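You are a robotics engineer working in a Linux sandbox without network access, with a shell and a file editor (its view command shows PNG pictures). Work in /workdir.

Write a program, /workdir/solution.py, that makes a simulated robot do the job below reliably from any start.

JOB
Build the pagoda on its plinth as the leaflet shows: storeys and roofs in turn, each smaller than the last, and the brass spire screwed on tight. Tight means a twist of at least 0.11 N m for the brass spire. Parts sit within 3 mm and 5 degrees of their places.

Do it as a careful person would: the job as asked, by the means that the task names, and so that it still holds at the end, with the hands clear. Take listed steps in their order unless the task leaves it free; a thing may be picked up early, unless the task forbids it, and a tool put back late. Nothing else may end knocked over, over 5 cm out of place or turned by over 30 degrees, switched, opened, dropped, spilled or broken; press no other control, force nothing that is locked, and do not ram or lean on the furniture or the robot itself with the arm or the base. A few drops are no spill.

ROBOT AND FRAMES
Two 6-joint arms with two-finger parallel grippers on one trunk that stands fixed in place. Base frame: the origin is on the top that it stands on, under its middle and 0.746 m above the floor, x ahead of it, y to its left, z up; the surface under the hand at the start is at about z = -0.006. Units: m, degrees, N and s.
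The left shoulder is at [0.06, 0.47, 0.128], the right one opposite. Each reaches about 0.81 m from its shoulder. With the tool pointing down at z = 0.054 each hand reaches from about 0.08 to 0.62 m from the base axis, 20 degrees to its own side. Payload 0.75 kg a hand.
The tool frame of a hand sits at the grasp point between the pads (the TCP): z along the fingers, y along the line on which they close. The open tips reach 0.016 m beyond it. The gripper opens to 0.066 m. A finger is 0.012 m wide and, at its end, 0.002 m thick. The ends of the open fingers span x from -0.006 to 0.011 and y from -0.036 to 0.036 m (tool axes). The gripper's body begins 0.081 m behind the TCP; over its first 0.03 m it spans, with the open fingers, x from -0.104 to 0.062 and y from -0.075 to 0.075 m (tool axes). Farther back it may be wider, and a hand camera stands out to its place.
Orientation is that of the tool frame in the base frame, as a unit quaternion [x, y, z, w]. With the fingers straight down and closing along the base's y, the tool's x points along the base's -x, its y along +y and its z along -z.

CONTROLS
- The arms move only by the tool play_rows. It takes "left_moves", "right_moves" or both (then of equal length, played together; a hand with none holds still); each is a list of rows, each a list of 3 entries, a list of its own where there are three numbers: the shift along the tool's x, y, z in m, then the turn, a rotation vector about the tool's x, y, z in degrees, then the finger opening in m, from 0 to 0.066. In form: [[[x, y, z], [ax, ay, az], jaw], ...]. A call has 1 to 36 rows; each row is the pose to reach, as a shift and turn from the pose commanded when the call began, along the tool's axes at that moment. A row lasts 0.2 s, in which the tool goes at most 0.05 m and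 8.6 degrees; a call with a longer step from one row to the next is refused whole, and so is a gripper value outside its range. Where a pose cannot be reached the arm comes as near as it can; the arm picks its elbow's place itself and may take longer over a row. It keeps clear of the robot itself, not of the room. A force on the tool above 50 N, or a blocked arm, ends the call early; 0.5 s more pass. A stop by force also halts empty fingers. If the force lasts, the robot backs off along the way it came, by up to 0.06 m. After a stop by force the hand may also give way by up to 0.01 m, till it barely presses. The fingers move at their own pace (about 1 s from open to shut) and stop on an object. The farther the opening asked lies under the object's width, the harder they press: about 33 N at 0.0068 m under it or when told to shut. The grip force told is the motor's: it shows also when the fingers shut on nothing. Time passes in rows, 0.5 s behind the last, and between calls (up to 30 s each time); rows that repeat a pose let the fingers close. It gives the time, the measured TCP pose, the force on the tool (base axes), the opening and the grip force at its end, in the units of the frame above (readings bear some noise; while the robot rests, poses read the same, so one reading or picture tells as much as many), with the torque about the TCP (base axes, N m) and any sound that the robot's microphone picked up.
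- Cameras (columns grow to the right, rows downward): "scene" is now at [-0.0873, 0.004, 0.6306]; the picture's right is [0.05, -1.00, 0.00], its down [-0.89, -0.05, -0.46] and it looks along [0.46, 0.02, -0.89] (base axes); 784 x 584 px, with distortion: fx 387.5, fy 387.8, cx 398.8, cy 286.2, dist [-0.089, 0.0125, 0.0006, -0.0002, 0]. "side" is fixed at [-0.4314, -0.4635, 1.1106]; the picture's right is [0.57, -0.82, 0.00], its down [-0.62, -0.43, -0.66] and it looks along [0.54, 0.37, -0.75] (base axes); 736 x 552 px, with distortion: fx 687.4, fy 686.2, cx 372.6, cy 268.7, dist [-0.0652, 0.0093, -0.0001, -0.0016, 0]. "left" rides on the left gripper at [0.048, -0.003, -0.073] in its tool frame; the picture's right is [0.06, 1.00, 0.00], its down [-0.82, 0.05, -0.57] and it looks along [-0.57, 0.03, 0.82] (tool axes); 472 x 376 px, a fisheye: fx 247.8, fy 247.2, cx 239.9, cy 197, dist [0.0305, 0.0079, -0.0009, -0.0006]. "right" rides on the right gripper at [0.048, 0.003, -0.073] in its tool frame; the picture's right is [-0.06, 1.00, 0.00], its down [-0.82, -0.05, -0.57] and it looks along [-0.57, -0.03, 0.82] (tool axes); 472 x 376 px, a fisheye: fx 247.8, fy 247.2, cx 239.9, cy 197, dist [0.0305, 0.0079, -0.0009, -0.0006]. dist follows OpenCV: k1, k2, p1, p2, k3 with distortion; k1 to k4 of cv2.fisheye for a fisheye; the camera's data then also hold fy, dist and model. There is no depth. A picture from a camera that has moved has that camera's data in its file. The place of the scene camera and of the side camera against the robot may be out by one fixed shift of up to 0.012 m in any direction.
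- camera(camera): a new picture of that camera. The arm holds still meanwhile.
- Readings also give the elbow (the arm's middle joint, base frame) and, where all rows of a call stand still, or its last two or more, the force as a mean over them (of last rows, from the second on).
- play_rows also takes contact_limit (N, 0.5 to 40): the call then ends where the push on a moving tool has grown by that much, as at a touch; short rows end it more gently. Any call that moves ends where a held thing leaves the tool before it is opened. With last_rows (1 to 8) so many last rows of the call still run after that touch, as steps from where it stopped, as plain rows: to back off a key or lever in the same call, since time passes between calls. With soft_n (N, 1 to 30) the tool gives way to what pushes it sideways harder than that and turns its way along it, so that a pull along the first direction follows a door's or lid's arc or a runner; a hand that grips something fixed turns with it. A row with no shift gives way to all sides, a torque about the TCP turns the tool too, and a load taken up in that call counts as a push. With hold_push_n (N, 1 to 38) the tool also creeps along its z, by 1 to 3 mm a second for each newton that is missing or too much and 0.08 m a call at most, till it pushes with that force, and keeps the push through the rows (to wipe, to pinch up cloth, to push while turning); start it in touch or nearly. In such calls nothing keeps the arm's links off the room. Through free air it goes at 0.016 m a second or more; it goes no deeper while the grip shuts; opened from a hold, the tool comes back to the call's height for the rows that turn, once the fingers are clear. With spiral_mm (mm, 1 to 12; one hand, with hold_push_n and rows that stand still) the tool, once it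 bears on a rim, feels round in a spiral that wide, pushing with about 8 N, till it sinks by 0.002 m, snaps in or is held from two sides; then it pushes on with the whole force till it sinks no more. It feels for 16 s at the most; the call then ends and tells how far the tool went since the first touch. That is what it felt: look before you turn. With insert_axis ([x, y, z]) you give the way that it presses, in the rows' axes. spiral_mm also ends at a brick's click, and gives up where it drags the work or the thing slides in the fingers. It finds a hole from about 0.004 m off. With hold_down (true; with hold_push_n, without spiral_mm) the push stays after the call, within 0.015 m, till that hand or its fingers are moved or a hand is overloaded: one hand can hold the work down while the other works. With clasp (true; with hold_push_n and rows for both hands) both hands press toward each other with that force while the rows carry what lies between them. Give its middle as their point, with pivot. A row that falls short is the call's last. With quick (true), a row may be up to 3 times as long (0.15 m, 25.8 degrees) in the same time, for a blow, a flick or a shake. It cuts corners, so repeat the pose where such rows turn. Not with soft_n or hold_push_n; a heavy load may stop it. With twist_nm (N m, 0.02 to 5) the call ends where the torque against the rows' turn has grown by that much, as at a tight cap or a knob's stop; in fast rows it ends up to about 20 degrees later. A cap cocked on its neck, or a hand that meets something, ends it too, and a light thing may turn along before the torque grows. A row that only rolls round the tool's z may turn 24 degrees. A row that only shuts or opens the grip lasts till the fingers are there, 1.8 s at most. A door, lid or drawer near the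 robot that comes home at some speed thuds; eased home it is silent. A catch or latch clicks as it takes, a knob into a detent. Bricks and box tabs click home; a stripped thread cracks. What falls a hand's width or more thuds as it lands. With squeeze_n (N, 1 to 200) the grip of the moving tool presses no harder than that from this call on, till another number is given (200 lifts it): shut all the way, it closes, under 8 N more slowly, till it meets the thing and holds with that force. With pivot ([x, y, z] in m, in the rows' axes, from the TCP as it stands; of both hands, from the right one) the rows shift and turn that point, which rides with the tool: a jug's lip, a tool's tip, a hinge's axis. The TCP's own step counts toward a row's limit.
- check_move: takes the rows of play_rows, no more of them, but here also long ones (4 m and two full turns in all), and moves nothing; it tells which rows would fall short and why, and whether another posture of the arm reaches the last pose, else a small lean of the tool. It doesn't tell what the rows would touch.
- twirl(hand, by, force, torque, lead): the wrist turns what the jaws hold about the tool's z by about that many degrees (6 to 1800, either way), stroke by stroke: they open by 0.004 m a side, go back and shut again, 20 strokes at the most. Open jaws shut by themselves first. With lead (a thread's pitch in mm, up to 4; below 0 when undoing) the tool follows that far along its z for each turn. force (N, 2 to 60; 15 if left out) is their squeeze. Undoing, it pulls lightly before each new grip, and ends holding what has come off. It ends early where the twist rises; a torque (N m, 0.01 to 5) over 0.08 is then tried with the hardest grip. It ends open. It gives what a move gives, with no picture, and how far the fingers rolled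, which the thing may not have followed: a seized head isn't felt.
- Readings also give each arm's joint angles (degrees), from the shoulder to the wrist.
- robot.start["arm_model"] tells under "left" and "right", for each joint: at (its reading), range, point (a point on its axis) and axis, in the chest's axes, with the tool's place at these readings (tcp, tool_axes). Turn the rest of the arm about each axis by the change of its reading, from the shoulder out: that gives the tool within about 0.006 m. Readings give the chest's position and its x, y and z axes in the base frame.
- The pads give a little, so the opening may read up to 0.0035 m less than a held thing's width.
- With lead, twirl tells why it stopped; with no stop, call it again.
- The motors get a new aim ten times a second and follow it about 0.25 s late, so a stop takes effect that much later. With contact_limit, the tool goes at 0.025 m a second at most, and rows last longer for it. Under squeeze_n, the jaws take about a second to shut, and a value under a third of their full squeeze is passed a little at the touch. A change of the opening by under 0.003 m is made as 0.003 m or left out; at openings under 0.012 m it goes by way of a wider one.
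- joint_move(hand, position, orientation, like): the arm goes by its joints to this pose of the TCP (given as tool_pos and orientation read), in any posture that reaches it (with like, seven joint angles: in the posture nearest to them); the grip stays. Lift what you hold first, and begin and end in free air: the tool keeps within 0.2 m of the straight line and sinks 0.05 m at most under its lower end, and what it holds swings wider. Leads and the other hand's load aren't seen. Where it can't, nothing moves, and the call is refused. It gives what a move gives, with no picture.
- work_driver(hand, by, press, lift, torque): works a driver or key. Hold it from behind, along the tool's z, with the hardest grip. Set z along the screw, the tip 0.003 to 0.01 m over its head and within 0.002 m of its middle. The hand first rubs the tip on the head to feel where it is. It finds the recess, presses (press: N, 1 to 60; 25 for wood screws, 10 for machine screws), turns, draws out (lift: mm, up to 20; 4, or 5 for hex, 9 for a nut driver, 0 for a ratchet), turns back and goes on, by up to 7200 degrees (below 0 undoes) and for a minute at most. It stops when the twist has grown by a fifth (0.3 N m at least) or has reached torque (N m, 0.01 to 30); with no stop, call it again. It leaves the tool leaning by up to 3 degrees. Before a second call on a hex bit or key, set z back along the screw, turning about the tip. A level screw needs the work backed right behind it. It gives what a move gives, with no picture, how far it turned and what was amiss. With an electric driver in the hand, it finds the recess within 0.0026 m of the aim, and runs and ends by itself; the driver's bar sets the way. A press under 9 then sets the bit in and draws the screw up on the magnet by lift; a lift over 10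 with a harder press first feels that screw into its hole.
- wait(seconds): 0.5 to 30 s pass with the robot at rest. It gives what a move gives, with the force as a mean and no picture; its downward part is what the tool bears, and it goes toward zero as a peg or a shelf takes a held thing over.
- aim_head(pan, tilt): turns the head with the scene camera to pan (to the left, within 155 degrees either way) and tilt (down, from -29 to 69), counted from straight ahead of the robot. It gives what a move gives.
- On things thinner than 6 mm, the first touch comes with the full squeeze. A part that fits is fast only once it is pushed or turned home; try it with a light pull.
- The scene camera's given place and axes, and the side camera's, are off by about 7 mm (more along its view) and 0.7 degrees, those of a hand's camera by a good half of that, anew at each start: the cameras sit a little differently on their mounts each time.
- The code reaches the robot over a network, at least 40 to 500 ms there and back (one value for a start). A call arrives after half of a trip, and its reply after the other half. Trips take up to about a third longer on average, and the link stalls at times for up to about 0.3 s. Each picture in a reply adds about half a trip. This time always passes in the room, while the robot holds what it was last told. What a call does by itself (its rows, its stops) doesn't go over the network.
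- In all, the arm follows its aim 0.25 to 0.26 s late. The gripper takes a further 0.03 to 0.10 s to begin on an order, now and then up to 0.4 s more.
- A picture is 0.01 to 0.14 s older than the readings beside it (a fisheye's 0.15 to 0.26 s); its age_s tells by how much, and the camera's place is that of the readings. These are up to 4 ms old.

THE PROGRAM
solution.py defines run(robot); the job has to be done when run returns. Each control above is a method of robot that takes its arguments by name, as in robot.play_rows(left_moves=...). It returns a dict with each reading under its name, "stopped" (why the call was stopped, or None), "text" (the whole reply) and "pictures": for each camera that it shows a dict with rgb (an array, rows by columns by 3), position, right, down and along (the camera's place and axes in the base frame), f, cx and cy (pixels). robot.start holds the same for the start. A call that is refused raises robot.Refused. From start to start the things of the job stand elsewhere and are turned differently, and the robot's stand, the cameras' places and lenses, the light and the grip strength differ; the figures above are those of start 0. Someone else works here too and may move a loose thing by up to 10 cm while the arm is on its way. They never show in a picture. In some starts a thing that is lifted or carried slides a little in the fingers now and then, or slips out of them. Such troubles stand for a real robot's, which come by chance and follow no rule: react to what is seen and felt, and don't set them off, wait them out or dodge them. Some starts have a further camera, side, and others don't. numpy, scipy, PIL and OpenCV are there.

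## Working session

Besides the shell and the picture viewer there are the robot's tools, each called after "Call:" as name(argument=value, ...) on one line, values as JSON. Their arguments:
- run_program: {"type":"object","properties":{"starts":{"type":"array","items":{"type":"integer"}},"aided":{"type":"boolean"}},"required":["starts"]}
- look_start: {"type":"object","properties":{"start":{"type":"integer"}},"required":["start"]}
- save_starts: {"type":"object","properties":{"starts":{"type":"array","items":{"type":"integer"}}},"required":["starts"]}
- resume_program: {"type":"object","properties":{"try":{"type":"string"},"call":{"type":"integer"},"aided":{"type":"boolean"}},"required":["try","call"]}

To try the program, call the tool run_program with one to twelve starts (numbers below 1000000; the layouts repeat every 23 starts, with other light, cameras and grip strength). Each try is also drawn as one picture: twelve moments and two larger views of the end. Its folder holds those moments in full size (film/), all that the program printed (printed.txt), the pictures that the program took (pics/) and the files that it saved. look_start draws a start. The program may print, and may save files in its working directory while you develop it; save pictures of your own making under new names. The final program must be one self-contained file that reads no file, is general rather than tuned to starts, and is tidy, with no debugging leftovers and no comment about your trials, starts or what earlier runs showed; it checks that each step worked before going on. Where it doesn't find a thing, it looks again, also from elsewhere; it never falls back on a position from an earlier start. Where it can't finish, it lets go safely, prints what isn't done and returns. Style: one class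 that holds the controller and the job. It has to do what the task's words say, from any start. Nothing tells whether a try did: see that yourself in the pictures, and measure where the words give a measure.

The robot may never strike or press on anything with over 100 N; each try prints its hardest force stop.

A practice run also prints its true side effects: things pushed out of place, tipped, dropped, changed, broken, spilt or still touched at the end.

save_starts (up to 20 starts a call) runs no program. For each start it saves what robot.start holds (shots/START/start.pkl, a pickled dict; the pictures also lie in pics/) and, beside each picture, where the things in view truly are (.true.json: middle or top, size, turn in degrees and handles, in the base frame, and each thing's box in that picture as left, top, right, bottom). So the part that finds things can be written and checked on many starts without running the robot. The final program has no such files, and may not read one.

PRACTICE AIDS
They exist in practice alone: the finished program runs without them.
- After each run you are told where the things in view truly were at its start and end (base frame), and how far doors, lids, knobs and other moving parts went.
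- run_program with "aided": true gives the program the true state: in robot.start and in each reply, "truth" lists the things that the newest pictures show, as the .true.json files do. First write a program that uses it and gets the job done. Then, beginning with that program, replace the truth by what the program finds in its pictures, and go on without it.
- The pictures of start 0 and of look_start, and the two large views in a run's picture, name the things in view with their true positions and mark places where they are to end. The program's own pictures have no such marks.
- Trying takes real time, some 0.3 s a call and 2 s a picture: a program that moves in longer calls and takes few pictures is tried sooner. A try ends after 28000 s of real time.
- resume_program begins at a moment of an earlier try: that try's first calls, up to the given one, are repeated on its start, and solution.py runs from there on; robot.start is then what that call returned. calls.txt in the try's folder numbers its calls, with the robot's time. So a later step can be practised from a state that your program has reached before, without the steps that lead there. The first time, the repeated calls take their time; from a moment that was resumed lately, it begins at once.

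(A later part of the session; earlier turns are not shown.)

```bash
cd /workdir && cat src/c0.py
```

```text
PARK = {hand: downward((0.3, SHOULDERS[hand][1], 0.28)) for hand in SHOULDERS}
TIPS = pose((0.0045, 0, 0.0169))
STICTION = np.radians([0.35, 0.65, 0.45, 0.15, 0.15, 0.15])
DOWN = np.array([0, 0, -1.0])
SNUG, TIGHT = 0.17, 0.27
NOTHING = (np.zeros((0, 3)), np.zeros(0))

def grip(k, quarter, pitch):
    """Tool pose in a part's axes, with the pads' ends on its middle."""
    depth = PARTS[k].tips + 0.005 * abs(np.sin(np.radians(pitch)))
    return downward((0, 0, depth + 0.005), quarter, pitch) @ pose((0, 0, 0.005 / np.cos(np.radians(pitch)))) @ inv(TIPS)

def spire_grip(yaw, pitch):
    """Tool pose in the spire's axes: from the side with the pads' middle on its foot, from above with the wrist's axis."""
    if abs(pitch) > 45:
        return downward((0, 0, 0.009), yaw, pitch) @ pose((-0.0045, 0, -0.0124))
    return downward((0, 0, 0.0085 + 0.008 * np.sin(np.radians(pitch))), yaw, pitch) @ pose((0, 0, -0.0105))

def lies(T):
    return T[2, 2] < 0.7

def settled(k, T):
    """The nearest pose in which a part can rest on a level top."""
    if k == SPIRE and lies(T):
        resting = turn('z', np.degrees(np.arctan2(T[1, 2], T[0, 2]))) @ LYING
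        return pose(carry(T, (0, 0, 0.009)) - 0.009 * resting[:3, 2], resting[:3, :3])
    return upright(T)

class Builder:
    """Stacks the pagoda with both arms, steering each move by the cameras."""

    def __init__(self, robot):
        self.robot = robot
        self.read, self.gap, self.aim, self.mount = {}, {}, {}, {}
        self.jaw = dict.fromkeys(SHOULDERS, OPEN)
        self.held = dict.fromkeys(SHOULDERS)
        self.trim = {hand: np.zeros(6) for hand in SHOULDERS}
        self.unsure = {hand: np.diag(np.radians([1.3, 0.9, 1.1, 2.5, 2.5, 2.5]) ** 2) for hand in SHOULDERS}
        self.places, self.stack = {}, [np.eye(4)]
        self.table, self.leaflet, self.floor = 0.0, None, None
        self.head, self.head_fix, self.seat = None, np.eye(4), None
        self.clasp, self.tight, self.wound = None, False, 0.0
        self.note(robot.start)

    # Moving the arms

    def note(self, reply):
        for hand in SHOULDERS:
            if hand + '_tool_pos' in reply:
                self.read[hand] = solve(hand, read_pose(reply, hand))
                self.gap[hand] = reply[hand + '_finger_gap']
        self.reply = reply
        return reply

    def tool(self, hand):
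        """Where the tool truly is: its reading, with the joints' learnt offsets."""
        return forward(hand, self.read[hand] + self.trim[hand])

    def joints(self, hand, T):
        return solve(hand, T) - self.trim[hand]

    def reset(self, hand, rise=0.02):
        """Go up a little to a command that is known exactly."""
        if not self.held[hand] and self.jaw[hand] < OPEN:
            self.jaw[hand] = OPEN
            self.note(self.robot.play_rows(**{hand + '_moves': [[[0, 0, 0], [0, 0, 0], OPEN]] * 2}))
        q = self.read[hand]
        for T in (lifted(forward(hand, q), rise), forward(hand, q - np.radians([0, 3, 0, 0, 0, 0]))):
            try:
                self.note(self.robot.joint_move(hand=hand, position=T[:3, 3].tolist(), like=list(self.reply[hand + '_joint angles']),
                                                orientation=Rotation.from_matrix(T[:3, :3]).as_quat().tolist()))
                self.aim[hand] = solve(hand, T)
                return
            except self.robot.Refused:
                continue
        self.aim[hand] = q - droop(hand, q)

    def follow(self, hand, path, **options):
        """Command these joint angles, one a row; tells whether a stop on torque ended that."""
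        if not np.isfinite(path).all():
            raise RuntimeError(f'the {hand} arm is at the end of its reach')
        path = np.clip(path, *STOPS)
        for at in range(0, len(path), 20):
            back = inv(forward(hand, self.aim[hand]))
            steps = [untwist(back @ T) for T in forward(hand, path[at:at + 20])]
            rows = [[step[:3].tolist(), np.degrees(step[3:]).tolist(), float(self.jaw[hand])] for step in steps]
            reply = self.note(self.robot.play_rows(**{hand + '_moves': rows}, **options))
            self.aim[hand] = path[at:at + 20][-1]
            if 'torque grew' in (reply['stopped'] or ''):
                self.aim[hand] = self.read[hand]
                return True
            if reply['stopped'] or any('out of reach' in key for key in reply):
                self.reset(hand)
                raise RuntimeError(f'the {hand} arm stopped short: {reply["stopped"] or "out of reach"}')
        return False

    def play(self, hand, stops, jaw=None, stride=0.04, rest=1, **options):
        """Go through these joint angles one after the other."""
        self.jaw[hand] = self.jaw[hand] if jaw is None else jaw
        path = [self.aim[hand]]
        for q in stops:
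            path += list(line(hand, path[-1], q, stride)) + [q] * rest
        self.follow(hand, path[1:], **options)

    def fingers(self, hand, jaw, **options):
        self.play(hand, [self.aim[hand]], jaw, rest=2, **options)

    def shift(self, hand, step, **options):
        """Move the tool straight by step (base axes) and tell how far it went that way."""
        before = self.tool(hand)
        change = self.joints(hand, pose(step) @ before) - self.read[hand]
        if not np.isfinite(change).all():
            raise RuntimeError(f'the {hand} arm is at the end of its reach')
        slip = self.aim[hand] + droop(hand, self.read[hand]) - self.read[hand]
        free = np.where(slip * change < 0, np.sign(change) * 1.6 * STICTION, 0) * (np.abs(change) > 0.5 * STICTION)
        self.play(hand, [self.aim[hand] + free + change * share for share in (0.1, 0.4, 0.7, 1, 1)], rest=0, **options)
        return (self.tool(hand) - before)[:3, 3] @ unit(np.array(step))

    def approach(self, hand, goal, point=(0, 0, 0.016), within=0.0009, tries=6):
        """Settle on goal from above, with each joint's friction taken up the way that it goes on downward."""
        q = self.joints(hand, goal)
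        trend = self.joints(hand, lifted(goal, -0.008)) - q
        if not np.isfinite(trend).all():
            raise RuntimeError(f'the {hand} arm cannot reach its goal')
        way = np.sign(trend)
        lead = way * STICTION - droop(hand, q)
        if np.abs(self.aim[hand] - self.read[hand] - lead).max() < np.radians(0.7) and apart(goal, self.tool(hand))[0] < 0.012:
            lead = np.r_[(self.aim[hand] - self.read[hand])[:3], lead[3:]]
        for attempt in range(tries):
            back = q + lead - trend - way * (2 * STICTION + np.radians(0.25))
            self.play(hand, [back, back, q + lead - trend * 0.6, q + lead - trend * 0.25, q + lead, q + lead], rest=0, stride=0.025)
            miss = carry(goal, point) - carry(self.tool(hand), point)
            if np.linalg.norm(miss * (1, 1, 0.5)) < within * (1 + 0.1 * attempt):
                break
            lead = lead + (q - self.read[hand]) * (0.9, 0.9, 0.9, 0.5, 0.5, 0.5) / (1 + 0.5 * attempt)
        return way * STICTION

    # Keeping clear

    def level(self, k):
        """Base-frame pose of a built part, or of the seat for the next one."""
        return self.places[0] @ (self.stack[k] if k < len(self.stack) else self.stack[-1] @ pose((0, 0, PARTS[k - 1].rise)))

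    def things(self, without=()):
        poses = {**self.places, **{k: self.level(k) for k in range(len(self.stack)) if 0 in self.places}}
        return [b for k, T in poses.items() if k not in without for b in part_boxes(k, T)]

    def balls(self, hand, tools=None, load=None):
        tools = self.tool(hand) if tools is None else tools
        load = load or self.held[hand]
        centres, radii = arm_balls(hand, tools, PARTS[load.k].width if load else OPEN)
        if load:
            points = carry(load.pose, part_balls(load.k)) @ np.swapaxes(tools[..., :3, :3], -1, -2) + tools[..., None, :3, 3]
            centres, radii = np.concatenate([centres, points], -2), np.r_[radii, [0.008] * points.shape[-2]]
        return centres, radii

    def room(self, hand, tools, without=(), load=None, other=None, low=False):
        """The least distance of the arm and its load from anything, at each tool pose; low leaves out fingers over the table."""
        centres, radii = self.balls(hand, np.asarray(tools), load)
        gaps = clearance(FIXED + [HEAD] + [self.leaflet] * bool(self.leaflet) + self.things(without), centres, radii).min(-1)
        gaps[..., UPPER_ARM] = 1
        height = centres[..., 2] - radii - self.table
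        height[..., :8] += low
        height[..., UPPER_ARM.stop:] += low
        gaps = np.minimum(gaps, height)
        far, sizes = self.balls(OTHER[hand]) if other is None else other
        if len(far):
            gaps = np.minimum(gaps, (np.linalg.norm(centres[..., None, :] - far, axis=-1) - sizes).min(-1) - radii)
        return np.nan_to_num(gaps.min(-1), nan=-1)

    def travel(self, hand, goal):
        """Take the cheapest way to goal that keeps clear of everything known."""
        ends = [self.read[hand] + self.trim[hand], solve(hand, goal)]
        if not np.isfinite(ends).all():
            raise RuntimeError(f'the {hand} arm cannot reach its goal')
        nodes = list(ends)
        for T in forward(hand, ends):
            inward = unit((SHOULDERS[hand] - T[:3, 3]) * (1, 1, 0))
            nodes += [solve(hand, pose(pull * inward - rise * DOWN) @ T) for rise in (0, 0.03, 0.07, 0.13, 0.2, 0.28)
                      for pull in (0, 0.08, 0.18) if rise or pull]
            nodes += [solve(hand, pose(side * np.cross(T[:3, 1], DOWN) - 0.02 * DOWN) @ T) for side in (-0.07, 0.07)]
        for share in (0, 0.5, 1):
            middle = ends[0] + share * (ends[1] - ends[0])
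            for out, z in ((0.25, 0.2), (0.25, 0.38), (0.4, 0.15), (0.4, 0.33)):
                q = solve(hand, downward(SHOULDERS[hand] * (1, 1, 0) + (out, 0, z)))
                nodes.append(np.r_[middle[0], q[1:5], middle[5]])
        nodes = np.array(ends + [np.clip(q, LOWEST, HIGHEST) for q in nodes[2:] if np.isfinite(q).all()])
        tools = forward(hand, nodes)[:, :3, 3]
        cost = np.linalg.norm(tools[:, None] - tools, axis=-1) + 0.1 * np.abs(nodes[:, None] - nodes).max(-1) + 0.05
        least, fresh = {}, True
        while fresh:
            before, route = dijkstra(cost, indices=0, return_predecessors=True)[1], [1]
            while route[0]:
                route.insert(0, before[route[0]])
            legs = list(zip(route, route[1:]))
            fresh = [leg for leg in legs if leg not in least]
            for a, b in fresh:
                gaps = self.room(hand, forward(hand, line(hand, nodes[a], nodes[b], 0.015)))
                least[a, b] = gaps.min()
                cost[a, b] += 0.1 * np.sum(np.maximum(1 - gaps / 0.035, 0) ** 3)
        if min(least[leg] for leg in legs) < min(0.004, *self.room(hand, forward(hand, ends)) - 0.003):
            raise RuntimeError(f'no free way for the {hand} arm')
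        stops = nodes[route[1:]] - self.trim[hand]
        self.play(hand, stops - droop(hand, stops), stride=0.03 if self.held[hand] else 0.04)

    def park(self):
        for hand in sorted(SHOULDERS, key=lambda hand: -self.tool(hand)[2, 3]):
            if apart(self.tool(hand), PARK[hand])[0] > 0.04:
                self.travel(hand, PARK[hand])

    # Seeing

    def look(self, camera):
        view = make_view(self.robot.camera(camera=camera)['pictures'][camera])
        if camera in self.mount:
            view.pose = self.tool(camera) @ self.mount[camera]
            view.hidden = finger_mask(view, self.mount[camera], self.gap[camera])
        elif camera == 'scene':
            view.pose = view.pose @ self.head_fix
        view.known = cover(view, FIXED + [self.leaflet] * bool(self.leaflet)) if camera == 'scene' else view.known
        if camera == 'scene':
            for hand in SHOULDERS:
                view.hidden |= cover(view, (), *self.balls(hand))
        return view

    def calibrate(self):
        """Find how the three cameras sit: the hands' by their fingers, the head's by the arms' base plates."""
        for hand in SHOULDERS:
            self.reset(hand)
            self.fingers(hand, OPEN)
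            views = []
            for T in (downward(PARK[hand][:3, 3] + (0.06, -0.3 * SHOULDERS[hand][1], 0), 0, -15), PARK[hand]):
                self.travel(hand, T)
                views.append(self.look(hand))
            self.mount[hand] = find_mount(views, inv(forward(hand, self.read[hand])) @ views[-1].pose)
        self.turn_head(0, 62)
        view = self.look('scene')
        view.hidden |= cover(view, FIXED[2:])
        lever = np.eye(6)
        lever[:3, 3:] = np.cross(view.pose[:3, 3], np.eye(3)).T
        plates = search(view, PLATES, [turn('z', a) for a in (-1, 0, 1)], lattice(0.032, 0.004, np.arange(-0.032, 0.033, 0.008)),
                        lever @ spread(0.012, 0.012, 0.6, 0.6) @ lever.T)
        if plates.score > 0.5:
            self.head_fix = inv(plates.pose @ view.pose)

    def turn_head(self, pan, tilt):
        if self.head != (pan, tilt):
            self.note(self.robot.aim_head(pan=pan, tilt=tilt))
            self.head = (pan, tilt)

    def built(self):
        """The built parts as a group in the plinth's axes."""
        return [(PARTS[k].shape, T) for k, T in enumerate(self.stack)]

    def survey(self, needed):
        """Look over the table with the head and note all that lies there; the hands look for needed parts that it misses."""
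        self.park()
        loose, seen = list(range(len(self.stack), SPIRE + 1)) + [0] * (len(self.stack) == 1), {}
        for count, direction in enumerate(((0, 62), (30, 58), (-30, 58), (0, 45))):
            self.turn_head(*direction)
            view = self.look('scene')
            if self.leaflet is None:
                self.leaflet = find_leaflet(view, self.table)
                view.known |= cover(view, [self.leaflet] * bool(self.leaflet))
            if len(self.stack) > 1:
                if not count:
                    self.follow_tower(view)
                view.known |= cover(view, [b for k in range(len(self.stack)) for b in part_boxes(k, self.level(k))])
            fits = find_parts(view, [k for k in loose if k not in seen], (0.25, 0, self.table), 0.62)
            if self.floor is None and len(fits) > 3:
                self.table = float(np.median([(view.pose @ f.pose)[2, 3] for k, f in fits.items() if k != SPIRE]))
            if not count:
                self.floor = top_view(view, (0.25, 0, self.table), 0.62)
            for k, found in fits.items():
                T, eye = view.pose @ found.pose, view.pose[:3, 3]
                seen[k] = T if k == SPIRE else pose(eye + (T[:3, 3] - eye) * (self.table - eye[2]) / (T[2, 3] - eye[2]), upright(T)[:3, :3])
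            if SPIRE in seen and SPIRE in self.places and apart(seen[SPIRE], self.places[SPIRE])[0] < 0.04:
                seen[SPIRE] = self.places[SPIRE]
            self.places.update(seen)
            if all(k in self.places for k in (needed if count else loose)):
                return
        for k in needed:
            if k not in self.places:
                self.sweep(k)

    def follow_tower(self, view):
        """Find the tower again in the head's picture, also if it has been pushed."""
        for span, step, yaws in ((0.01, 0.002, [0]), (0.12, 0.004, range(-40, 41, 10))):
            guesses = [self.places[0] @ turn('z', yaw) for yaw in yaws]
            found = search(view, self.built(), guesses, lattice(span, step), spread(0.004, 0.002, 0.5, 3))
            if found.score > 0.5:
                T = upright(view.pose @ found.pose)
                T[2, 3] = self.table
                self.places[0] = T
                return

    def sweep(self, k):
        """Search the table for a part with the hands' cameras."""
        for x, y in ((0.5, 0.08), (0.5, -0.08), (0.3, 0.2), (0.3, -0.2), (0.5, 0.35), (0.5, -0.35), (0.1, 0.2), (0.1, -0.2),
                     (0.3, 0.55), (0.3, -0.55), (0.25, 0.01), (-0.08, 0.22), (-0.08, -0.22)):
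            hand = 'left' if y > 0 else 'right'
            tools = np.array([downward((x, y, z), yaw, pitch) @ pose((0, 0, -0.15)) for z in (0, 0.06)
                              for yaw in range(0, 360, 20) for pitch in (15, 35, 50)])
            ease = self.merit(hand, tools, ())
            if ease.max() < 0.3:
                continue
            if apart(self.tool(OTHER[hand]), PARK[OTHER[hand]])[0] > 0.04:
                self.park()
            self.travel(hand, tools[ease.argmax()])
            view = self.look(hand)
            view.known = cover(view, FIXED + self.things() + [self.leaflet] * bool(self.leaflet))
            found = find_parts(view, [k], (x, y, self.table), 0.22).get(k)
            if found:
                self.places[k] = settled(k, view.pose @ found.pose)
                return
        raise RuntimeError(f'cannot find the {PARTS[k].name}')

    def sight(self, hand, view, group, guess, span, vague, others=(), learn=False):
        """Fit a group near its guessed pose in a hand's picture; with learn, what differs corrects the joints' offsets."""
        q = self.read[hand] + self.trim[hand]
        J = np.stack([untwist(inv(guess) @ forward(hand, q) @ inv(forward(hand, q + 1e-5 * e)) @ guess) for e in np.eye(6)], 1) / 1e-5
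        doubt = J @ self.unsure[hand] @ J.T + vague
        if span:
            values, axes = np.linalg.eigh(doubt[3:, 3:])
            leans = [s * np.sqrt(value) * axis for value, axis in zip(values, axes.T) if value > 0.03 ** 2 for s in (-1.3, 1.3)]
            shifts = lattice(span, 0.0035, (-0.3 * span, 0, 0.3 * span)) @ facing(guess[:3, 3] - view.pose[:3, 3]).T
            found = search(view, group, [guess @ twist(np.r_[0, 0, 0, lean]) for lean in [np.zeros(3)] + leans], shifts, doubt, others, 3)
        else:
            found = fit(view, group, inv(view.pose) @ guess, doubt, others, reaches=(7, 4, 3, 2))
        if learn and found.score > 0.4:
            self.learn(hand, J, untwist(inv(guess) @ view.pose @ found.pose), vague + 3 * found.doubt)
            view.pose = self.tool(hand) @ self.mount[hand]
        return found

    def learn(self, hand, J, miss, noise):
        total = inv(J @ self.unsure[hand] @ J.T + noise)
        if miss @ total @ miss < 30:
            gain = self.unsure[hand] @ J.T @ total
            self.trim[hand] = self.trim[hand] + gain @ miss
            self.unsure[hand] = self.unsure[hand] - gain @ J @ self.unsure[hand] + np.eye(6) * np.radians(0.12) ** 2

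    def locate(self, hand, k, first):
        """Find a loose part with the hand's camera, also where it has been moved to; tells how far that is."""
        view, group, guess = self.look(hand), [(PARTS[k].shape, np.eye(4))], self.places[k]
        vague = spread(0.005, 0.004, 0.5, 2) if first else spread(0.003, 0.003, 0.5, 1)
        if k == SPIRE:
            vague = spread(0.002, 0.004, 0.5, 0.5) + np.diag([0, 0.004, 0, np.radians(10 if first else 3) * lies(guess), 0, 0]) ** 2
        found = self.sight(hand, view, group, guess, 0.035 if first else 0.007, vague, learn=first and k != SPIRE)
        if found.score < 0.5:
            wide = find_parts(view, [k], guess[:3, 3], 0.16)
            if k not in wide:
                del self.places[k]
                raise RuntimeError(f'the {PARTS[k].name} is not where it was')
            found = wide[k]
        self.places[k] = quartered(settled(k, view.pose @ found.pose), guess)
        if lies(guess) != lies(self.places[k]):
            raise RuntimeError(f'the {PARTS[k].name} rests another way')
        return apart(guess, self.places[k])[0]
```

```bash
cd /workdir && cat src/c1.py
```

```text
    # Picking up and putting down

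    def merit(self, hand, grips, without, load=None):
        """How comfortably the arm takes each of these poses and leaves it upward: below 0 it cannot, 1 is ample."""
        grips = np.asarray(grips)
        ease = np.min([slack(hand, lifted(grips, rise)) for rise in (-0.005, 0.05)], 0) / 12
        able = ease > 0
        if able.any():
            ease[able] = np.minimum(ease[able], self.room(hand, grips[able], without, load, NOTHING, low=True) / 0.025)
        return np.minimum(ease, 1 + 0.02 * ease)

    def best_grips(self, k, T, seat=False):
        """For each hand and pitch, the merit and the best quarter turn of a grip on the part at T."""
        best = {}
        for hand in SHOULDERS:
            for pitch in (-20, -10, 0, 10, 20, 30, 36):
                grips = [T @ grip(k, quarter, pitch) for quarter in (0, 90, 180, 270)]
                ease = self.merit(hand, grips, range(k + 1) if seat else [k])
                q = np.nan_to_num(solve(hand, np.array(grips)))
                ease = ease - 0.03 * np.abs(q[:, 5] + q[:, 3]) - 0.003 * abs(pitch - 15) * (ease > 0.2)
                best[hand, pitch] = (ease.max(), 90 * ease.argmax())
        return best

    def pick(self, hand, k, hold):
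        """Take a part from the table with the tool at hold, a pose in its axes."""
        part = PARTS[k]
        for _ in range(4):
            self.travel(hand, lifted(self.places[k] @ hold, 0.05))
            if self.locate(hand, k, True) < 0.03:
                break
        for _ in range(4):
            above = 0.02 if k == SPIRE else part.rise + 0.006 - part.tips
            if self.merit(hand, [self.places[k] @ hold], [k])[0] < -0.2:
                raise RuntimeError(f'the {part.name} needs another grip')
            self.approach(hand, lifted(self.places[k] @ hold, above), within=0.0012)
            moved = self.locate(hand, k, False)
            if moved > 0.02:
                raise RuntimeError(f'the {part.name} has been moved')
            miss = (inv(self.places[k] @ hold @ TIPS) @ lifted(self.tool(hand) @ TIPS, -above))[:3, 3]
            if abs(miss[1]) < 0.0015 + 0.1 * (OPEN - part.width) and np.linalg.norm(miss) < 0.004:
                break
        drop = (self.tool(hand) - self.places[k] @ hold)[2, 3]
        if self.shift(hand, drop * DOWN) < drop - 0.005:
            self.shift(hand, -0.04 * DOWN)
            raise RuntimeError(f'the fingers met the {part.name}')
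        self.fingers(hand, 0)
        if not -0.006 < self.gap[hand] - part.width < 0.002:
            self.release(hand)
            raise RuntimeError(f'missed the {part.name}')
        self.held[hand] = SimpleNamespace(k=k, rest=LYING if lies(self.places[k]) else np.eye(4), pose=inv(self.tool(hand)) @ self.places.pop(k))
        self.shift(hand, -0.03 * DOWN)
        self.check_hold(hand)

    def check_hold(self, hand):
        """Make sure that the part is still between the fingers, and measure how it sits there."""
        load = self.held[hand]
        if self.gap[hand] < PARTS[load.k].width - 0.007:
            self.held[hand] = None
            self.fingers(hand, OPEN)
            raise RuntimeError(f'the {PARTS[load.k].name} slipped out')
        view, group = self.look(hand), [(PARTS[load.k].shape, np.eye(4))]
        found = search(view, group, [self.tool(hand) @ load.pose], lattice(0.008, 0.002, (-0.004, 0, 0.004)), spread(0.003, 0.003, 2, 2))
        if found.score > 0.4:
            load.pose = self.mount[hand] @ found.pose
        return view

    def release(self, hand):
        load, self.held[hand] = self.held[hand], None
        if load and load.k >= len(self.stack):
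            self.places[load.k] = settled(load.k, self.tool(hand) @ load.pose)
        self.fingers(hand, OPEN)
        self.shift(hand, -0.035 * DOWN)

    def lower(self, hand, most, step=0.003):
        """Go down in short steps until the load is borne; tells whether it is."""
        start, gone = self.tool(hand)[2, 3], 0
        while gone < most:
            self.shift(hand, step * DOWN)
            gone += step
            if gone - (start - self.tool(hand)[2, 3]) > 0.003:
                return True
        return False

    def put_down(self, hand, spot):
        load = self.held[hand]
        self.travel(hand, lifted(spot, 0.035) @ inv(load.pose))
        self.check_hold(hand)
        self.approach(hand, lifted(spot, 0.008) @ inv(load.pose), within=0.003)
        self.lower(hand, 0.024, 0.004)
        self.release(hand)

    def free_spots(self, radius, without):
        """Places on the bare table with this much room round them."""
        top = self.floor
        bare = top.seen & (top.grey < 0.5) & (np.abs(top.red) < 0.3) & (top.light > -0.3)
        bare = cv2.morphologyEx(bare.astype(np.uint8), cv2.MORPH_CLOSE, disc(0.005))
        wide = cv2.distanceTransform(bare, cv2.DIST_L2, 5) * CELL > radius
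        places = top.places[::14, ::14][wide[::14, ::14]]
        return places[clearance(self.things(without), places + (0, 0, 0.01), np.full(len(places), radius)).min(-1) > 0]

    def best_spot(self, k, rest, near, *needs):
        """A free pose on the table, turned from rest, that suits one grip out of each need, a list of (hand, hold)."""
        places = self.free_spots(1.42 * max(PARTS[k].half, 0.025) + 0.025, [k])
        if not len(places):
            raise RuntimeError('no free spot on the table')
        spots = np.array([pose(place) @ turn('z', yaw) @ rest for place in places for yaw in range(0, 360, 30)])
        ease = np.ones(len(spots))
        for need in needs:
            able = ease > 0
            ease[able] = np.minimum(ease[able], np.max([self.merit(hand, spots[able] @ hold, [k]) for hand, hold in need], 0))
        if ease.max() <= 0:
            raise RuntimeError(f'no spot on the table suits the {PARTS[k].name}')
        return spots[np.argmax(np.where(ease > 0, ease - 0.4 * np.linalg.norm(spots[:, :3, 3] - near, axis=1), -9))]

    # Stacking

    def watch_pose(self, hand, target, obstacle):
        """A pose from which this hand's camera sees target from the side, clear of the obstacle's balls."""
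        tools, taste = [], []
        for yaw in range(0, 360, 12):
            for slope, lean, distance in ((32, 14, 0.21), (32, 22, 0.21), (32, 30, 0.22), (42, 20, 0.21), (22, 25, 0.22), (30, 20, 0.27)):
                T = downward((0, 0, 0), yaw, 90 - slope - lean)
                sight = T[:3, :3] @ (-np.sin(np.radians(lean)), 0, np.cos(np.radians(lean)))
                tools.append(pose(target - distance * sight - T[:3, :3] @ self.mount[hand][:3, 3]) @ T)
                behind = target + np.outer(np.linspace(0.1, 0.7, 13), sight)
                dark = clearance(FIXED, behind[behind[:, 2] > -0.03], np.zeros(1)).min(initial=1)
                taste.append(-0.02 * abs(slope - 32) - 4 * distance - 0.01 * lean + 3 * min(dark, 0.1))
        tools = np.array(tools)
        ease = np.minimum(slack(hand, tools) / 6, 1)
        able = ease > 0
        ease[able] = np.minimum(ease[able], self.room(hand, tools[able], other=obstacle) / 0.035)
        if ease.max() < 0.2:
            raise RuntimeError('no pose to watch from')
        return tools[np.argmax(np.where(ease > 0.2, ease + taste, -9))]

    def tower(self):
        """The built parts under the spire as a group in the axes of the seat on top of them."""
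        back = inv(self.level(min(len(self.stack), SPIRE))) @ self.places[0]
        return [(shape, back @ T) for shape, T in self.built()[:SPIRE]]

    def find_seat(self, eye, view, others=()):
        """Search this hand's picture for the tower, and note where the next seat is."""
        found = self.sight(eye, view, self.tower(), self.level(len(self.stack)), 0.035, spread(0.004, 0.004, 0.6, 1.5), others, True)
        if found.score < 0.4:
            raise RuntimeError('the tower is not as expected')
        self.seat = view.pose @ found.pose

    def see_seat(self, view, others):
        """The pose of the next seat in the watching hand's picture."""
        tower, guess = self.tower(), inv(view.pose) @ self.seat
        others = [(shape, guess @ T) for shape, T in tower[:-4]] + others
        found = fit(view, tower[-4:], guess, spread(0.0015, 0.0015, 0.5, 0.6), others, reaches=(5, 3, 2, 2))
        if found.score < 0.35:
            raise RuntimeError('the tower is not as expected')
        self.seat = view.pose @ found.pose
        return found.pose

    def see_part(self, view, group, guess, span):
        """The pose of a part over the tower in the watching hand's picture."""
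        seat = inv(view.pose) @ self.seat
        shifts = lattice(span, 0.003, (-0.008, 0, 0.008)) @ facing(guess[:3, 3] - view.pose[:3, 3]).T
        found = search(view, group, [guess], shifts, spread(0.005, 0.005, 2, 2), [(shape, seat @ T) for shape, T in self.tower()])
        if found.score < 0.35:
            raise RuntimeError('cannot see the part over the tower')
        return found.pose

    def offset(self, hand, span=0.006):
        """The held part's pose in the axes of its seat, as the other hand's camera sees the two."""
        load, view = self.held[hand], self.look(OTHER[hand])
        group = [(PARTS[load.k].shape, np.eye(4)), (finger_solids(self.gap[hand]), inv(load.pose))]
        seen = self.see_part(view, group, load.bias @ self.tool(hand) @ load.pose, span)
        load.bias = view.pose @ seen @ inv(self.tool(hand) @ load.pose)
        return inv(self.see_seat(view, [(shape, seen @ T) for shape, T in group])) @ seen

    def align(self, hand, spin):
        """Bring the held part just over its peg; tells how high it then is over its seat."""
        load, hover = self.held[hand], pose((0, 0, 0.0145)) @ spin
        for attempt in range(7):
            offset = self.offset(hand, 0.006 if attempt else 0.03)
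            miss = untwist(offset @ inv(spin))
            near = np.linalg.norm(miss[:2]) < 0.0007 + 0.0002 * attempt and 0.011 < miss[2] < 0.018
            if attempt and near and np.degrees(abs(miss[5])) < 1 + 0.15 * attempt and np.degrees(np.linalg.norm(miss[3:5])) < 2.5:
                return miss[2]
            self.approach(hand, self.tool(hand) @ load.pose @ inv(offset) @ hover @ inv(load.pose), load.pose[:3, 3])
        raise RuntimeError(f'cannot line the {PARTS[load.k].name} up')

    def place(self, hand, quarter):
        """Set the held part on the tower while the other hand watches, and see that it sits."""
        load, eye, spin = self.held[hand], OTHER[hand], turn('z', quarter)
        k, load.bias = load.k, np.eye(4)
        seat = self.level(k)
        self.travel(eye, self.watch_pose(eye, seat[:3, 3], self.balls(hand, lifted(seat @ spin, 0.02) @ inv(load.pose))))
        self.find_seat(eye, self.look(eye))
        self.travel(hand, lifted(seat @ spin, 0.035) @ inv(load.pose))
        for _ in range(4):
            self.check_hold(hand)
            height = self.align(hand, spin)
            self.lower(hand, height + 0.008)
            if self.offset(hand)[2, 3] < 0.005:
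                break
            self.shift(hand, -0.018 * DOWN)
        else:
            raise RuntimeError(f'the {PARTS[k].name} does not go onto its peg')
        self.release(hand)
        view = self.look(eye)
        seen = self.see_part(view, [(PARTS[k].shape, np.eye(4))], self.seat, 0.009)
        distance, angle = apart(self.see_seat(view, [(PARTS[k].shape, seen)]), seen)
        if distance > 0.006 or angle > 6:
            raise RuntimeError(f'the {PARTS[k].name} does not sit')
        del self.places[k]
        self.stack.append(self.stack[-1] @ pose((0, 0, PARTS[k - 1].rise)))

    def add(self, k):
        """Bring one storey or roof to the tower, by way of a spot on the table if no one grip serves at both ends."""
        self.survey([k] + [0] * (k == 1))
        picks, seats = self.best_grips(k, self.places[k]), self.best_grips(k, self.level(k), seat=True)
        hand, pitch = max(picks, key=lambda key: min(picks[key][0], seats[key][0]))
        if min(picks[hand, pitch][0], seats[hand, pitch][0]) > 0.15:
            self.pick(hand, k, grip(k, picks[hand, pitch][1], pitch))
            self.place(hand, seats[hand, pitch][1] - picks[hand, pitch][1])
        else:
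            giver, taker = max(picks, key=picks.get), max(seats, key=seats.get)
            hold = grip(k, picks[giver][1], giver[1])
            spot = self.best_spot(k, np.eye(4), (self.places[k] + self.places[0])[:3, 3] / 2, [(giver[0], hold)],
                                  [(taker[0], grip(k, quarter, taker[1])) for quarter in (0, 90, 180, 270)])
            self.pick(giver[0], k, hold)
            self.put_down(giver[0], spot)
```

```bash
cd /workdir && cat src/c2.py src/c3.py
```

```text
    # The spire

    def stance(self, hand, rise):
        """Heading, tilt and swing either way with which the tool can turn the spire, and go up by rise."""
        axis, options = pose(self.level(SPIRE)[:3, 3]), []
        out = axis[:3, 3] - SHOULDERS[hand]
        yaw = np.degrees(np.arctan2(out[1], out[0]))
        for pitch in range(0, 31, 5):
            for swing in range(20, 151, 10):
                tools = [lifted(axis, z) @ spire_grip(yaw + a, pitch) for a in np.linspace(-swing, swing, 7) for z in (0, 0.012)]
                tools.append(lifted(axis, rise) @ spire_grip(yaw, pitch))
                ease = min(slack(hand, tools, self.trim[hand]).min() / 2, self.room(hand, tools, range(SPIRE + 1), other=NOTHING).min() / 0.015)
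                options.append((200 * min(ease, 1) + swing - 1.8 * pitch, yaw, pitch, swing))
                if ease < 1:
                    break
        return max(options)[1:]

    def nearer_hand(self):
        return min(SHOULDERS, key=lambda hand: np.linalg.norm(self.places[0][:3, 3] - SHOULDERS[hand]))

    def stand_spire(self, taker, pitch):
        """Stand the lying spire up by tipping the hand over; first lay it somewhere handier if need be."""
        T = self.places[SPIRE]
        slanted = [(hand, angle) for angle in (68, 73, 78) for hand in SHOULDERS]
        ease = [self.merit(hand, [T @ spire_grip(0, angle)], [SPIRE])[0] for hand, angle in slanted]
        if max(ease) > 0.4:
            hand, angle = slanted[int(np.argmax([min(e, 0.6) - 0.02 * angle for e, (_, angle) in zip(ease, slanted)]))]
            hold, lean = spire_grip(0, angle), angle - 53
            rest = lifted(turn('y', lean), PARTS[SPIRE].half * np.sin(np.radians(lean)))
            needs = [(taker, inv(rest) @ spire_grip(yaw, pitch)) for yaw in (0, 90, 180, 270)]
        else:
            holds = [(hand, spire_grip(yaw, sign * angle)) for hand in SHOULDERS for yaw, sign in ((0, 1), (180, -1)) for angle in range(72, 133, 10)]
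            hand, hold = max(holds, key=lambda option: self.merit(option[0], [T @ option[1]], [SPIRE])[0])
            rest, needs = LYING, [(side, spire_grip(0, 68)) for side in SHOULDERS]
        spot = self.best_spot(SPIRE, rest, T[:3, 3], [(hand, hold)], needs)
        self.pick(hand, SPIRE, hold)
        self.put_down(hand, spot)

    def crown(self):
        """Take the spire one step nearer to its stud: onto its foot, or from there onto the tower."""
        self.survey([SPIRE])
        hand = self.nearer_hand()
        yaw, pitch, _ = self.stance(hand, 0.035)
        if lies(self.places[SPIRE]):
            self.stand_spire(hand, pitch)
            return
        holds = np.array([spire_grip(a, pitch) for a in range(0, 360, 15)])
        tools = self.places[SPIRE] @ holds
        ease = self.merit(hand, tools, [SPIRE]) - 0.1 * np.abs(np.nan_to_num(solve(hand, tools))[:, 5])
        self.pick(hand, SPIRE, holds[ease.argmax()])
        self.travel(hand, pose(self.level(SPIRE)[:3, 3] - 0.028 * DOWN) @ spire_grip(yaw, pitch))
        self.mount_spire(hand)

    def spire_offset(self, hand):
        """The held spire's pose in the axes of its seat, as this hand's own camera sees the two."""
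        view = self.check_hold(hand)
        seen = inv(self.mount[hand]) @ self.held[hand].pose
        return inv(self.see_seat(view, [(PARTS[SPIRE].shape, seen)])) @ seen

    def mount_spire(self, hand):
        """Set the held spire on its stud, and let go once it has sunk onto the thread."""
        load = self.held[hand]
        self.find_seat(hand, self.check_hold(hand), [(PARTS[SPIRE].shape, inv(self.mount[hand]) @ load.pose)])
        for attempt in range(30):
            offset = self.spire_offset(hand)
            aside, height, lean = np.linalg.norm(offset[:2, 3]), offset[2, 3], np.cross(offset[:3, 2], (0, 0, 1))
            if height < 0.0085 and aside < 0.002:
                self.held[hand] = None
                self.stack.append(self.stack[-1] @ pose((0, 0, PARTS[SPIRE - 1].rise)))
                self.fingers(hand, OPEN)
                return
            if attempt and 0.0105 < height < 0.016 and aside < min(0.0006 + 0.0001 * attempt, 0.0012) and np.linalg.norm(lean) < 0.04:
                self.lower(hand, height, 0.0025)
            else:
                hover = twist(np.r_[0, 0, 0.013, lean]) @ pose(axes=offset[:3, :3])
                self.approach(hand, self.tool(hand) @ load.pose @ inv(offset) @ hover @ inv(load.pose), load.pose[:3, 3], 0.0007)
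        raise RuntimeError('the spire does not go onto its stud')

    # Screwing

    def see_top(self, hand, span=0.006):
        """Note where the top roof is in this hand's picture; tells how high the spire stands over it."""
        view, tower, spire = self.look(hand), self.tower(), PARTS[SPIRE].shape
        others = [(shape, inv(view.pose) @ self.seat @ T) for shape, T in tower[:-1] + [(spire, pose((0, 0, 0.003)))]]
        found = search(view, tower[-1:], [self.seat @ turn('z', a) for a in range(-24, 25, 6)],
                       lattice(span, 0.002, (-span / 2, 0, span / 2)), spread(0.003, 0.003, 1, 4), others)
        if found.score < 0.35:
            raise RuntimeError('the top roof is not as expected')
        self.seat = view.pose @ found.pose
        stands = search(view, [(spire, np.eye(4))], [lifted(self.seat, 0.004)], lattice(0, 1, np.arange(-0.004, 0.0041, 0.001)),
                        spread(0.0002, 0.002, 0.7, 0.1), [(shape, found.pose @ T) for shape, T in tower[-3:]])
        if stands.score < 0.35:
            raise RuntimeError('the spire is not on its stud')
        self.seat = upright(self.seat)
        return (inv(found.pose) @ stands.pose)[2, 3]

    def reach_top(self, hand, yaw, pitch):
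        """Bring the open fingers to both sides of the spire."""
        if apart(self.tool(hand), self.level(SPIRE))[0] > 0.05:
            self.seat = self.level(SPIRE)
            self.travel(hand, pose(self.seat[:3, 3] - 0.012 * DOWN) @ spire_grip(yaw, pitch))
        self.see_top(hand, 0.014)
        now = heading(self.tool(hand) @ inv(spire_grip(yaw, 0)))
        self.clasp = SimpleNamespace(axis=pose(self.seat[:3, 3] - 0.006 * DOWN), yaw=yaw + now, pitch=pitch, slip=np.zeros(6), lead=np.zeros(6))

    def clasp_top(self, hand, height, width):
        """Shut the fingers on the tower's axis, this high over the spire's seat."""
        clasp = self.clasp
        clasp.axis = pose(self.seat[:3, 3] - height * DOWN)
        goal = clasp.axis @ spire_grip(clasp.yaw, clasp.pitch)
        clasp.slip, q = self.approach(hand, goal, (0, 0, 0.0105), 0.001), self.joints(hand, goal)
        clasp.lead = self.aim[hand] - q + droop(hand, q) - clasp.slip
        self.fingers(hand, 0)
        if not -0.005 < self.gap[hand] - width < 0.001:
            raise RuntimeError('the fingers missed the top of the tower')

    def swivel(self, hand, yaw, push, step=7.5, **options):
        """Turn the tool about the tower's axis to this heading, step degrees a row, bearing down with push."""
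        clasp, path = self.clasp, []
        yaws = np.r_[np.linspace(clasp.yaw, yaw, int(abs(yaw - clasp.yaw) / step) + 2), yaw]
        tools = np.array([clasp.axis @ spire_grip(a, clasp.pitch) for a in yaws])
        angles = self.joints(hand, tools)
        for q, change in zip(angles, np.diff(angles, axis=0, prepend=angles[:1])):
            clasp.slip = np.clip(clasp.slip + 3 * change, -STICTION, STICTION)
            path.append(q + clasp.lead + clasp.slip - droop(hand, q) + bearing(hand, q, push))
        if self.follow(hand, list(line(hand, self.aim[hand], path[0])) + path[1:], **options):
            clasp.yaw = np.interp(self.read[hand][5], angles[:, 5], yaws)
        else:
            miss = (tools[-1] - self.tool(hand))[:3, 3] * (1, 1, 0)
            clasp.yaw, clasp.lead = yaw, clasp.lead + self.joints(hand, pose(0.5 * miss) @ tools[-1]) - angles[-1]

    def stroke(self, hand, end, pace):
        """Turn the gripped spire on to the heading end; tells whether it has come tight before."""
        strained = 0
        while self.clasp.yaw - end > 0.5:
            torque = -np.array(self.reply[hand + '_moment']) @ forward(hand, self.read[hand])[:3, 2]
            strained += torque > SNUG
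            if torque > TIGHT or strained > 12:
                return True
            step = pace if torque < SNUG / 2 else 1.5
            self.swivel(hand, max(end, self.clasp.yaw - (2 if torque > SNUG else 17.9 * step)), 8, step, twist_nm=float(TIGHT - torque))
        return False

    def screw(self):
        """Screw the spire down stroke by stroke until it sits on the roof and is tight."""
        hand = self.nearer_hand()
        yaw, pitch, swing = self.stance(hand, 0.012)
        self.reach_top(hand, yaw, pitch)
        for _ in range(int(9 * 180 / swing)):
            self.swivel(hand, yaw + swing, -3, 18, quick=True)
            height = np.clip(self.see_top(hand), 0, 0.007)
            self.clasp_top(hand, height, PARTS[SPIRE].width)
            firm = self.stroke(hand, yaw - swing, 7.5 if height > 0.0008 + swing / 180000 else 3)
            self.swivel(hand, self.clasp.yaw, 0)
            self.fingers(hand, OPEN)
            if firm:
                self.swivel(hand, yaw, -6)
                self.tight = self.see_top(hand) < 0.002
                break
        if not self.tight:
            raise RuntimeError('the spire does not screw down')

    def inspect(self):
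        """Measure with the head how each roof is turned against the plinth; tells the largest twist."""
        self.park()
        self.turn_head(0, 62)
        view = self.look('scene')
        self.follow_tower(view)
        seen = [self.level(k) for k in range(SPIRE + 1)]
        for k in [8, 6, 4, 2, 0] * 2:
            others = [(PARTS[j].shape, inv(view.pose) @ T) for j, T in enumerate(seen) if j != k]
            found = search(view, [(PARTS[k].shape, np.eye(4))], [self.level(k) @ turn('z', a) for a in range(-3 * k - 12, 3 * k + 13, 3)],
                           lattice(0.004, 0.002), spread(0.002, 0.001, 0.3, 4), others)
            if found.score < 0.3:
                raise RuntimeError(f'the {PARTS[k].name} is not as expected')
            seen[k] = view.pose @ found.pose
        twists = np.interp(range(SPIRE + 1), range(0, SPIRE, 2), [heading(inv(seen[0]) @ T) for T in seen[:SPIRE:2]])
        self.places[0] = pose(self.places[0][:3, 3]) @ turn('z', heading(seen[0]))
        self.stack = [pose(T[:3, 3]) @ turn('z', a) for T, a in zip(self.stack, twists)]
        self.wound = max(self.wound, abs(twists[-1]))
        return np.abs(twists).max()

    def straighten(self):
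        """Undo the twist that screwing leaves in the pegs' play, by turning the top roof to and fro ever less."""
        hand, roof, twisted = self.nearer_hand(), PARTS[SPIRE - 1], heading(self.stack[SPIRE])
        axis = pose(self.level(SPIRE)[:3, 3])
        swings = np.clip(self.wound, 16, 23) / 8 * np.array([7, -6, 5, -4, 3, -2, 1, 0])

        def ease(yaw, pitch):
            tools = [lifted(axis, z) @ spire_grip(yaw + a, pitch) for a in (twisted, *swings[:2]) for z in (-0.012, 0.02)]
            return min(slack(hand, tools).min() / 8, self.room(hand, tools, range(SPIRE + 1)).min() / 0.02, 1) - 0.01 * pitch

        yaw, pitch = max(((heading(self.places[0]) + quarter, pitch) for quarter in (0, 90, 180, 270) for pitch in range(0, 41, 5)),
                         key=lambda option: ease(*option))
        self.reach_top(hand, yaw + twisted, pitch)
        yaw += heading(inv(self.level(SPIRE)) @ self.seat)
        self.swivel(hand, yaw + twisted, 0)
        self.clasp_top(hand, -0.0115, roof.width)
        for swing in swings:
            self.swivel(hand, yaw + swing, 1, 3)
        self.fingers(hand, OPEN)
        self.stack = [pose(T[:3, 3]) for T in self.stack]
        self.shift(hand, -0.025 * DOWN)
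    def recover(self):
        """Leave both hands empty and open."""
        for hand, load in self.held.items():
            if load and self.gap[hand] > PARTS[load.k].width - 0.007:
                self.shift(hand, -0.03 * DOWN)
                self.set_aside(hand)
            self.held[hand] = None
            if self.jaw[hand] < OPEN:
                self.fingers(hand, OPEN)

    def set_aside(self, hand):
        """Put the held part down on the handiest free spot."""
        load = self.held[hand]
        self.put_down(hand, self.best_spot(load.k, load.rest, self.tool(hand)[:3, 3], [(hand, inv(load.pose))]))

    def advance(self):
        """Do the next step of the job; tells whether all is done."""
        if len(self.stack) < SPIRE:
            self.add(len(self.stack))
        elif len(self.stack) == SPIRE:
            self.crown()
        elif not self.tight:
            self.screw()
        else:
            for _ in range(3):
                if self.inspect() < 3.5:
                    return True
                self.straighten()
            return True
        return False

    def build(self):
        self.calibrate()
        troubles, done = 0, False
        while not done and troubles < 6:
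            try:
                self.recover()
                done = self.advance()
            except RuntimeError as trouble:
                troubles += 1
                print(f'Trying again: {trouble}')
        self.recover()
        self.park()


def run(robot):
    Builder(robot).build()
```

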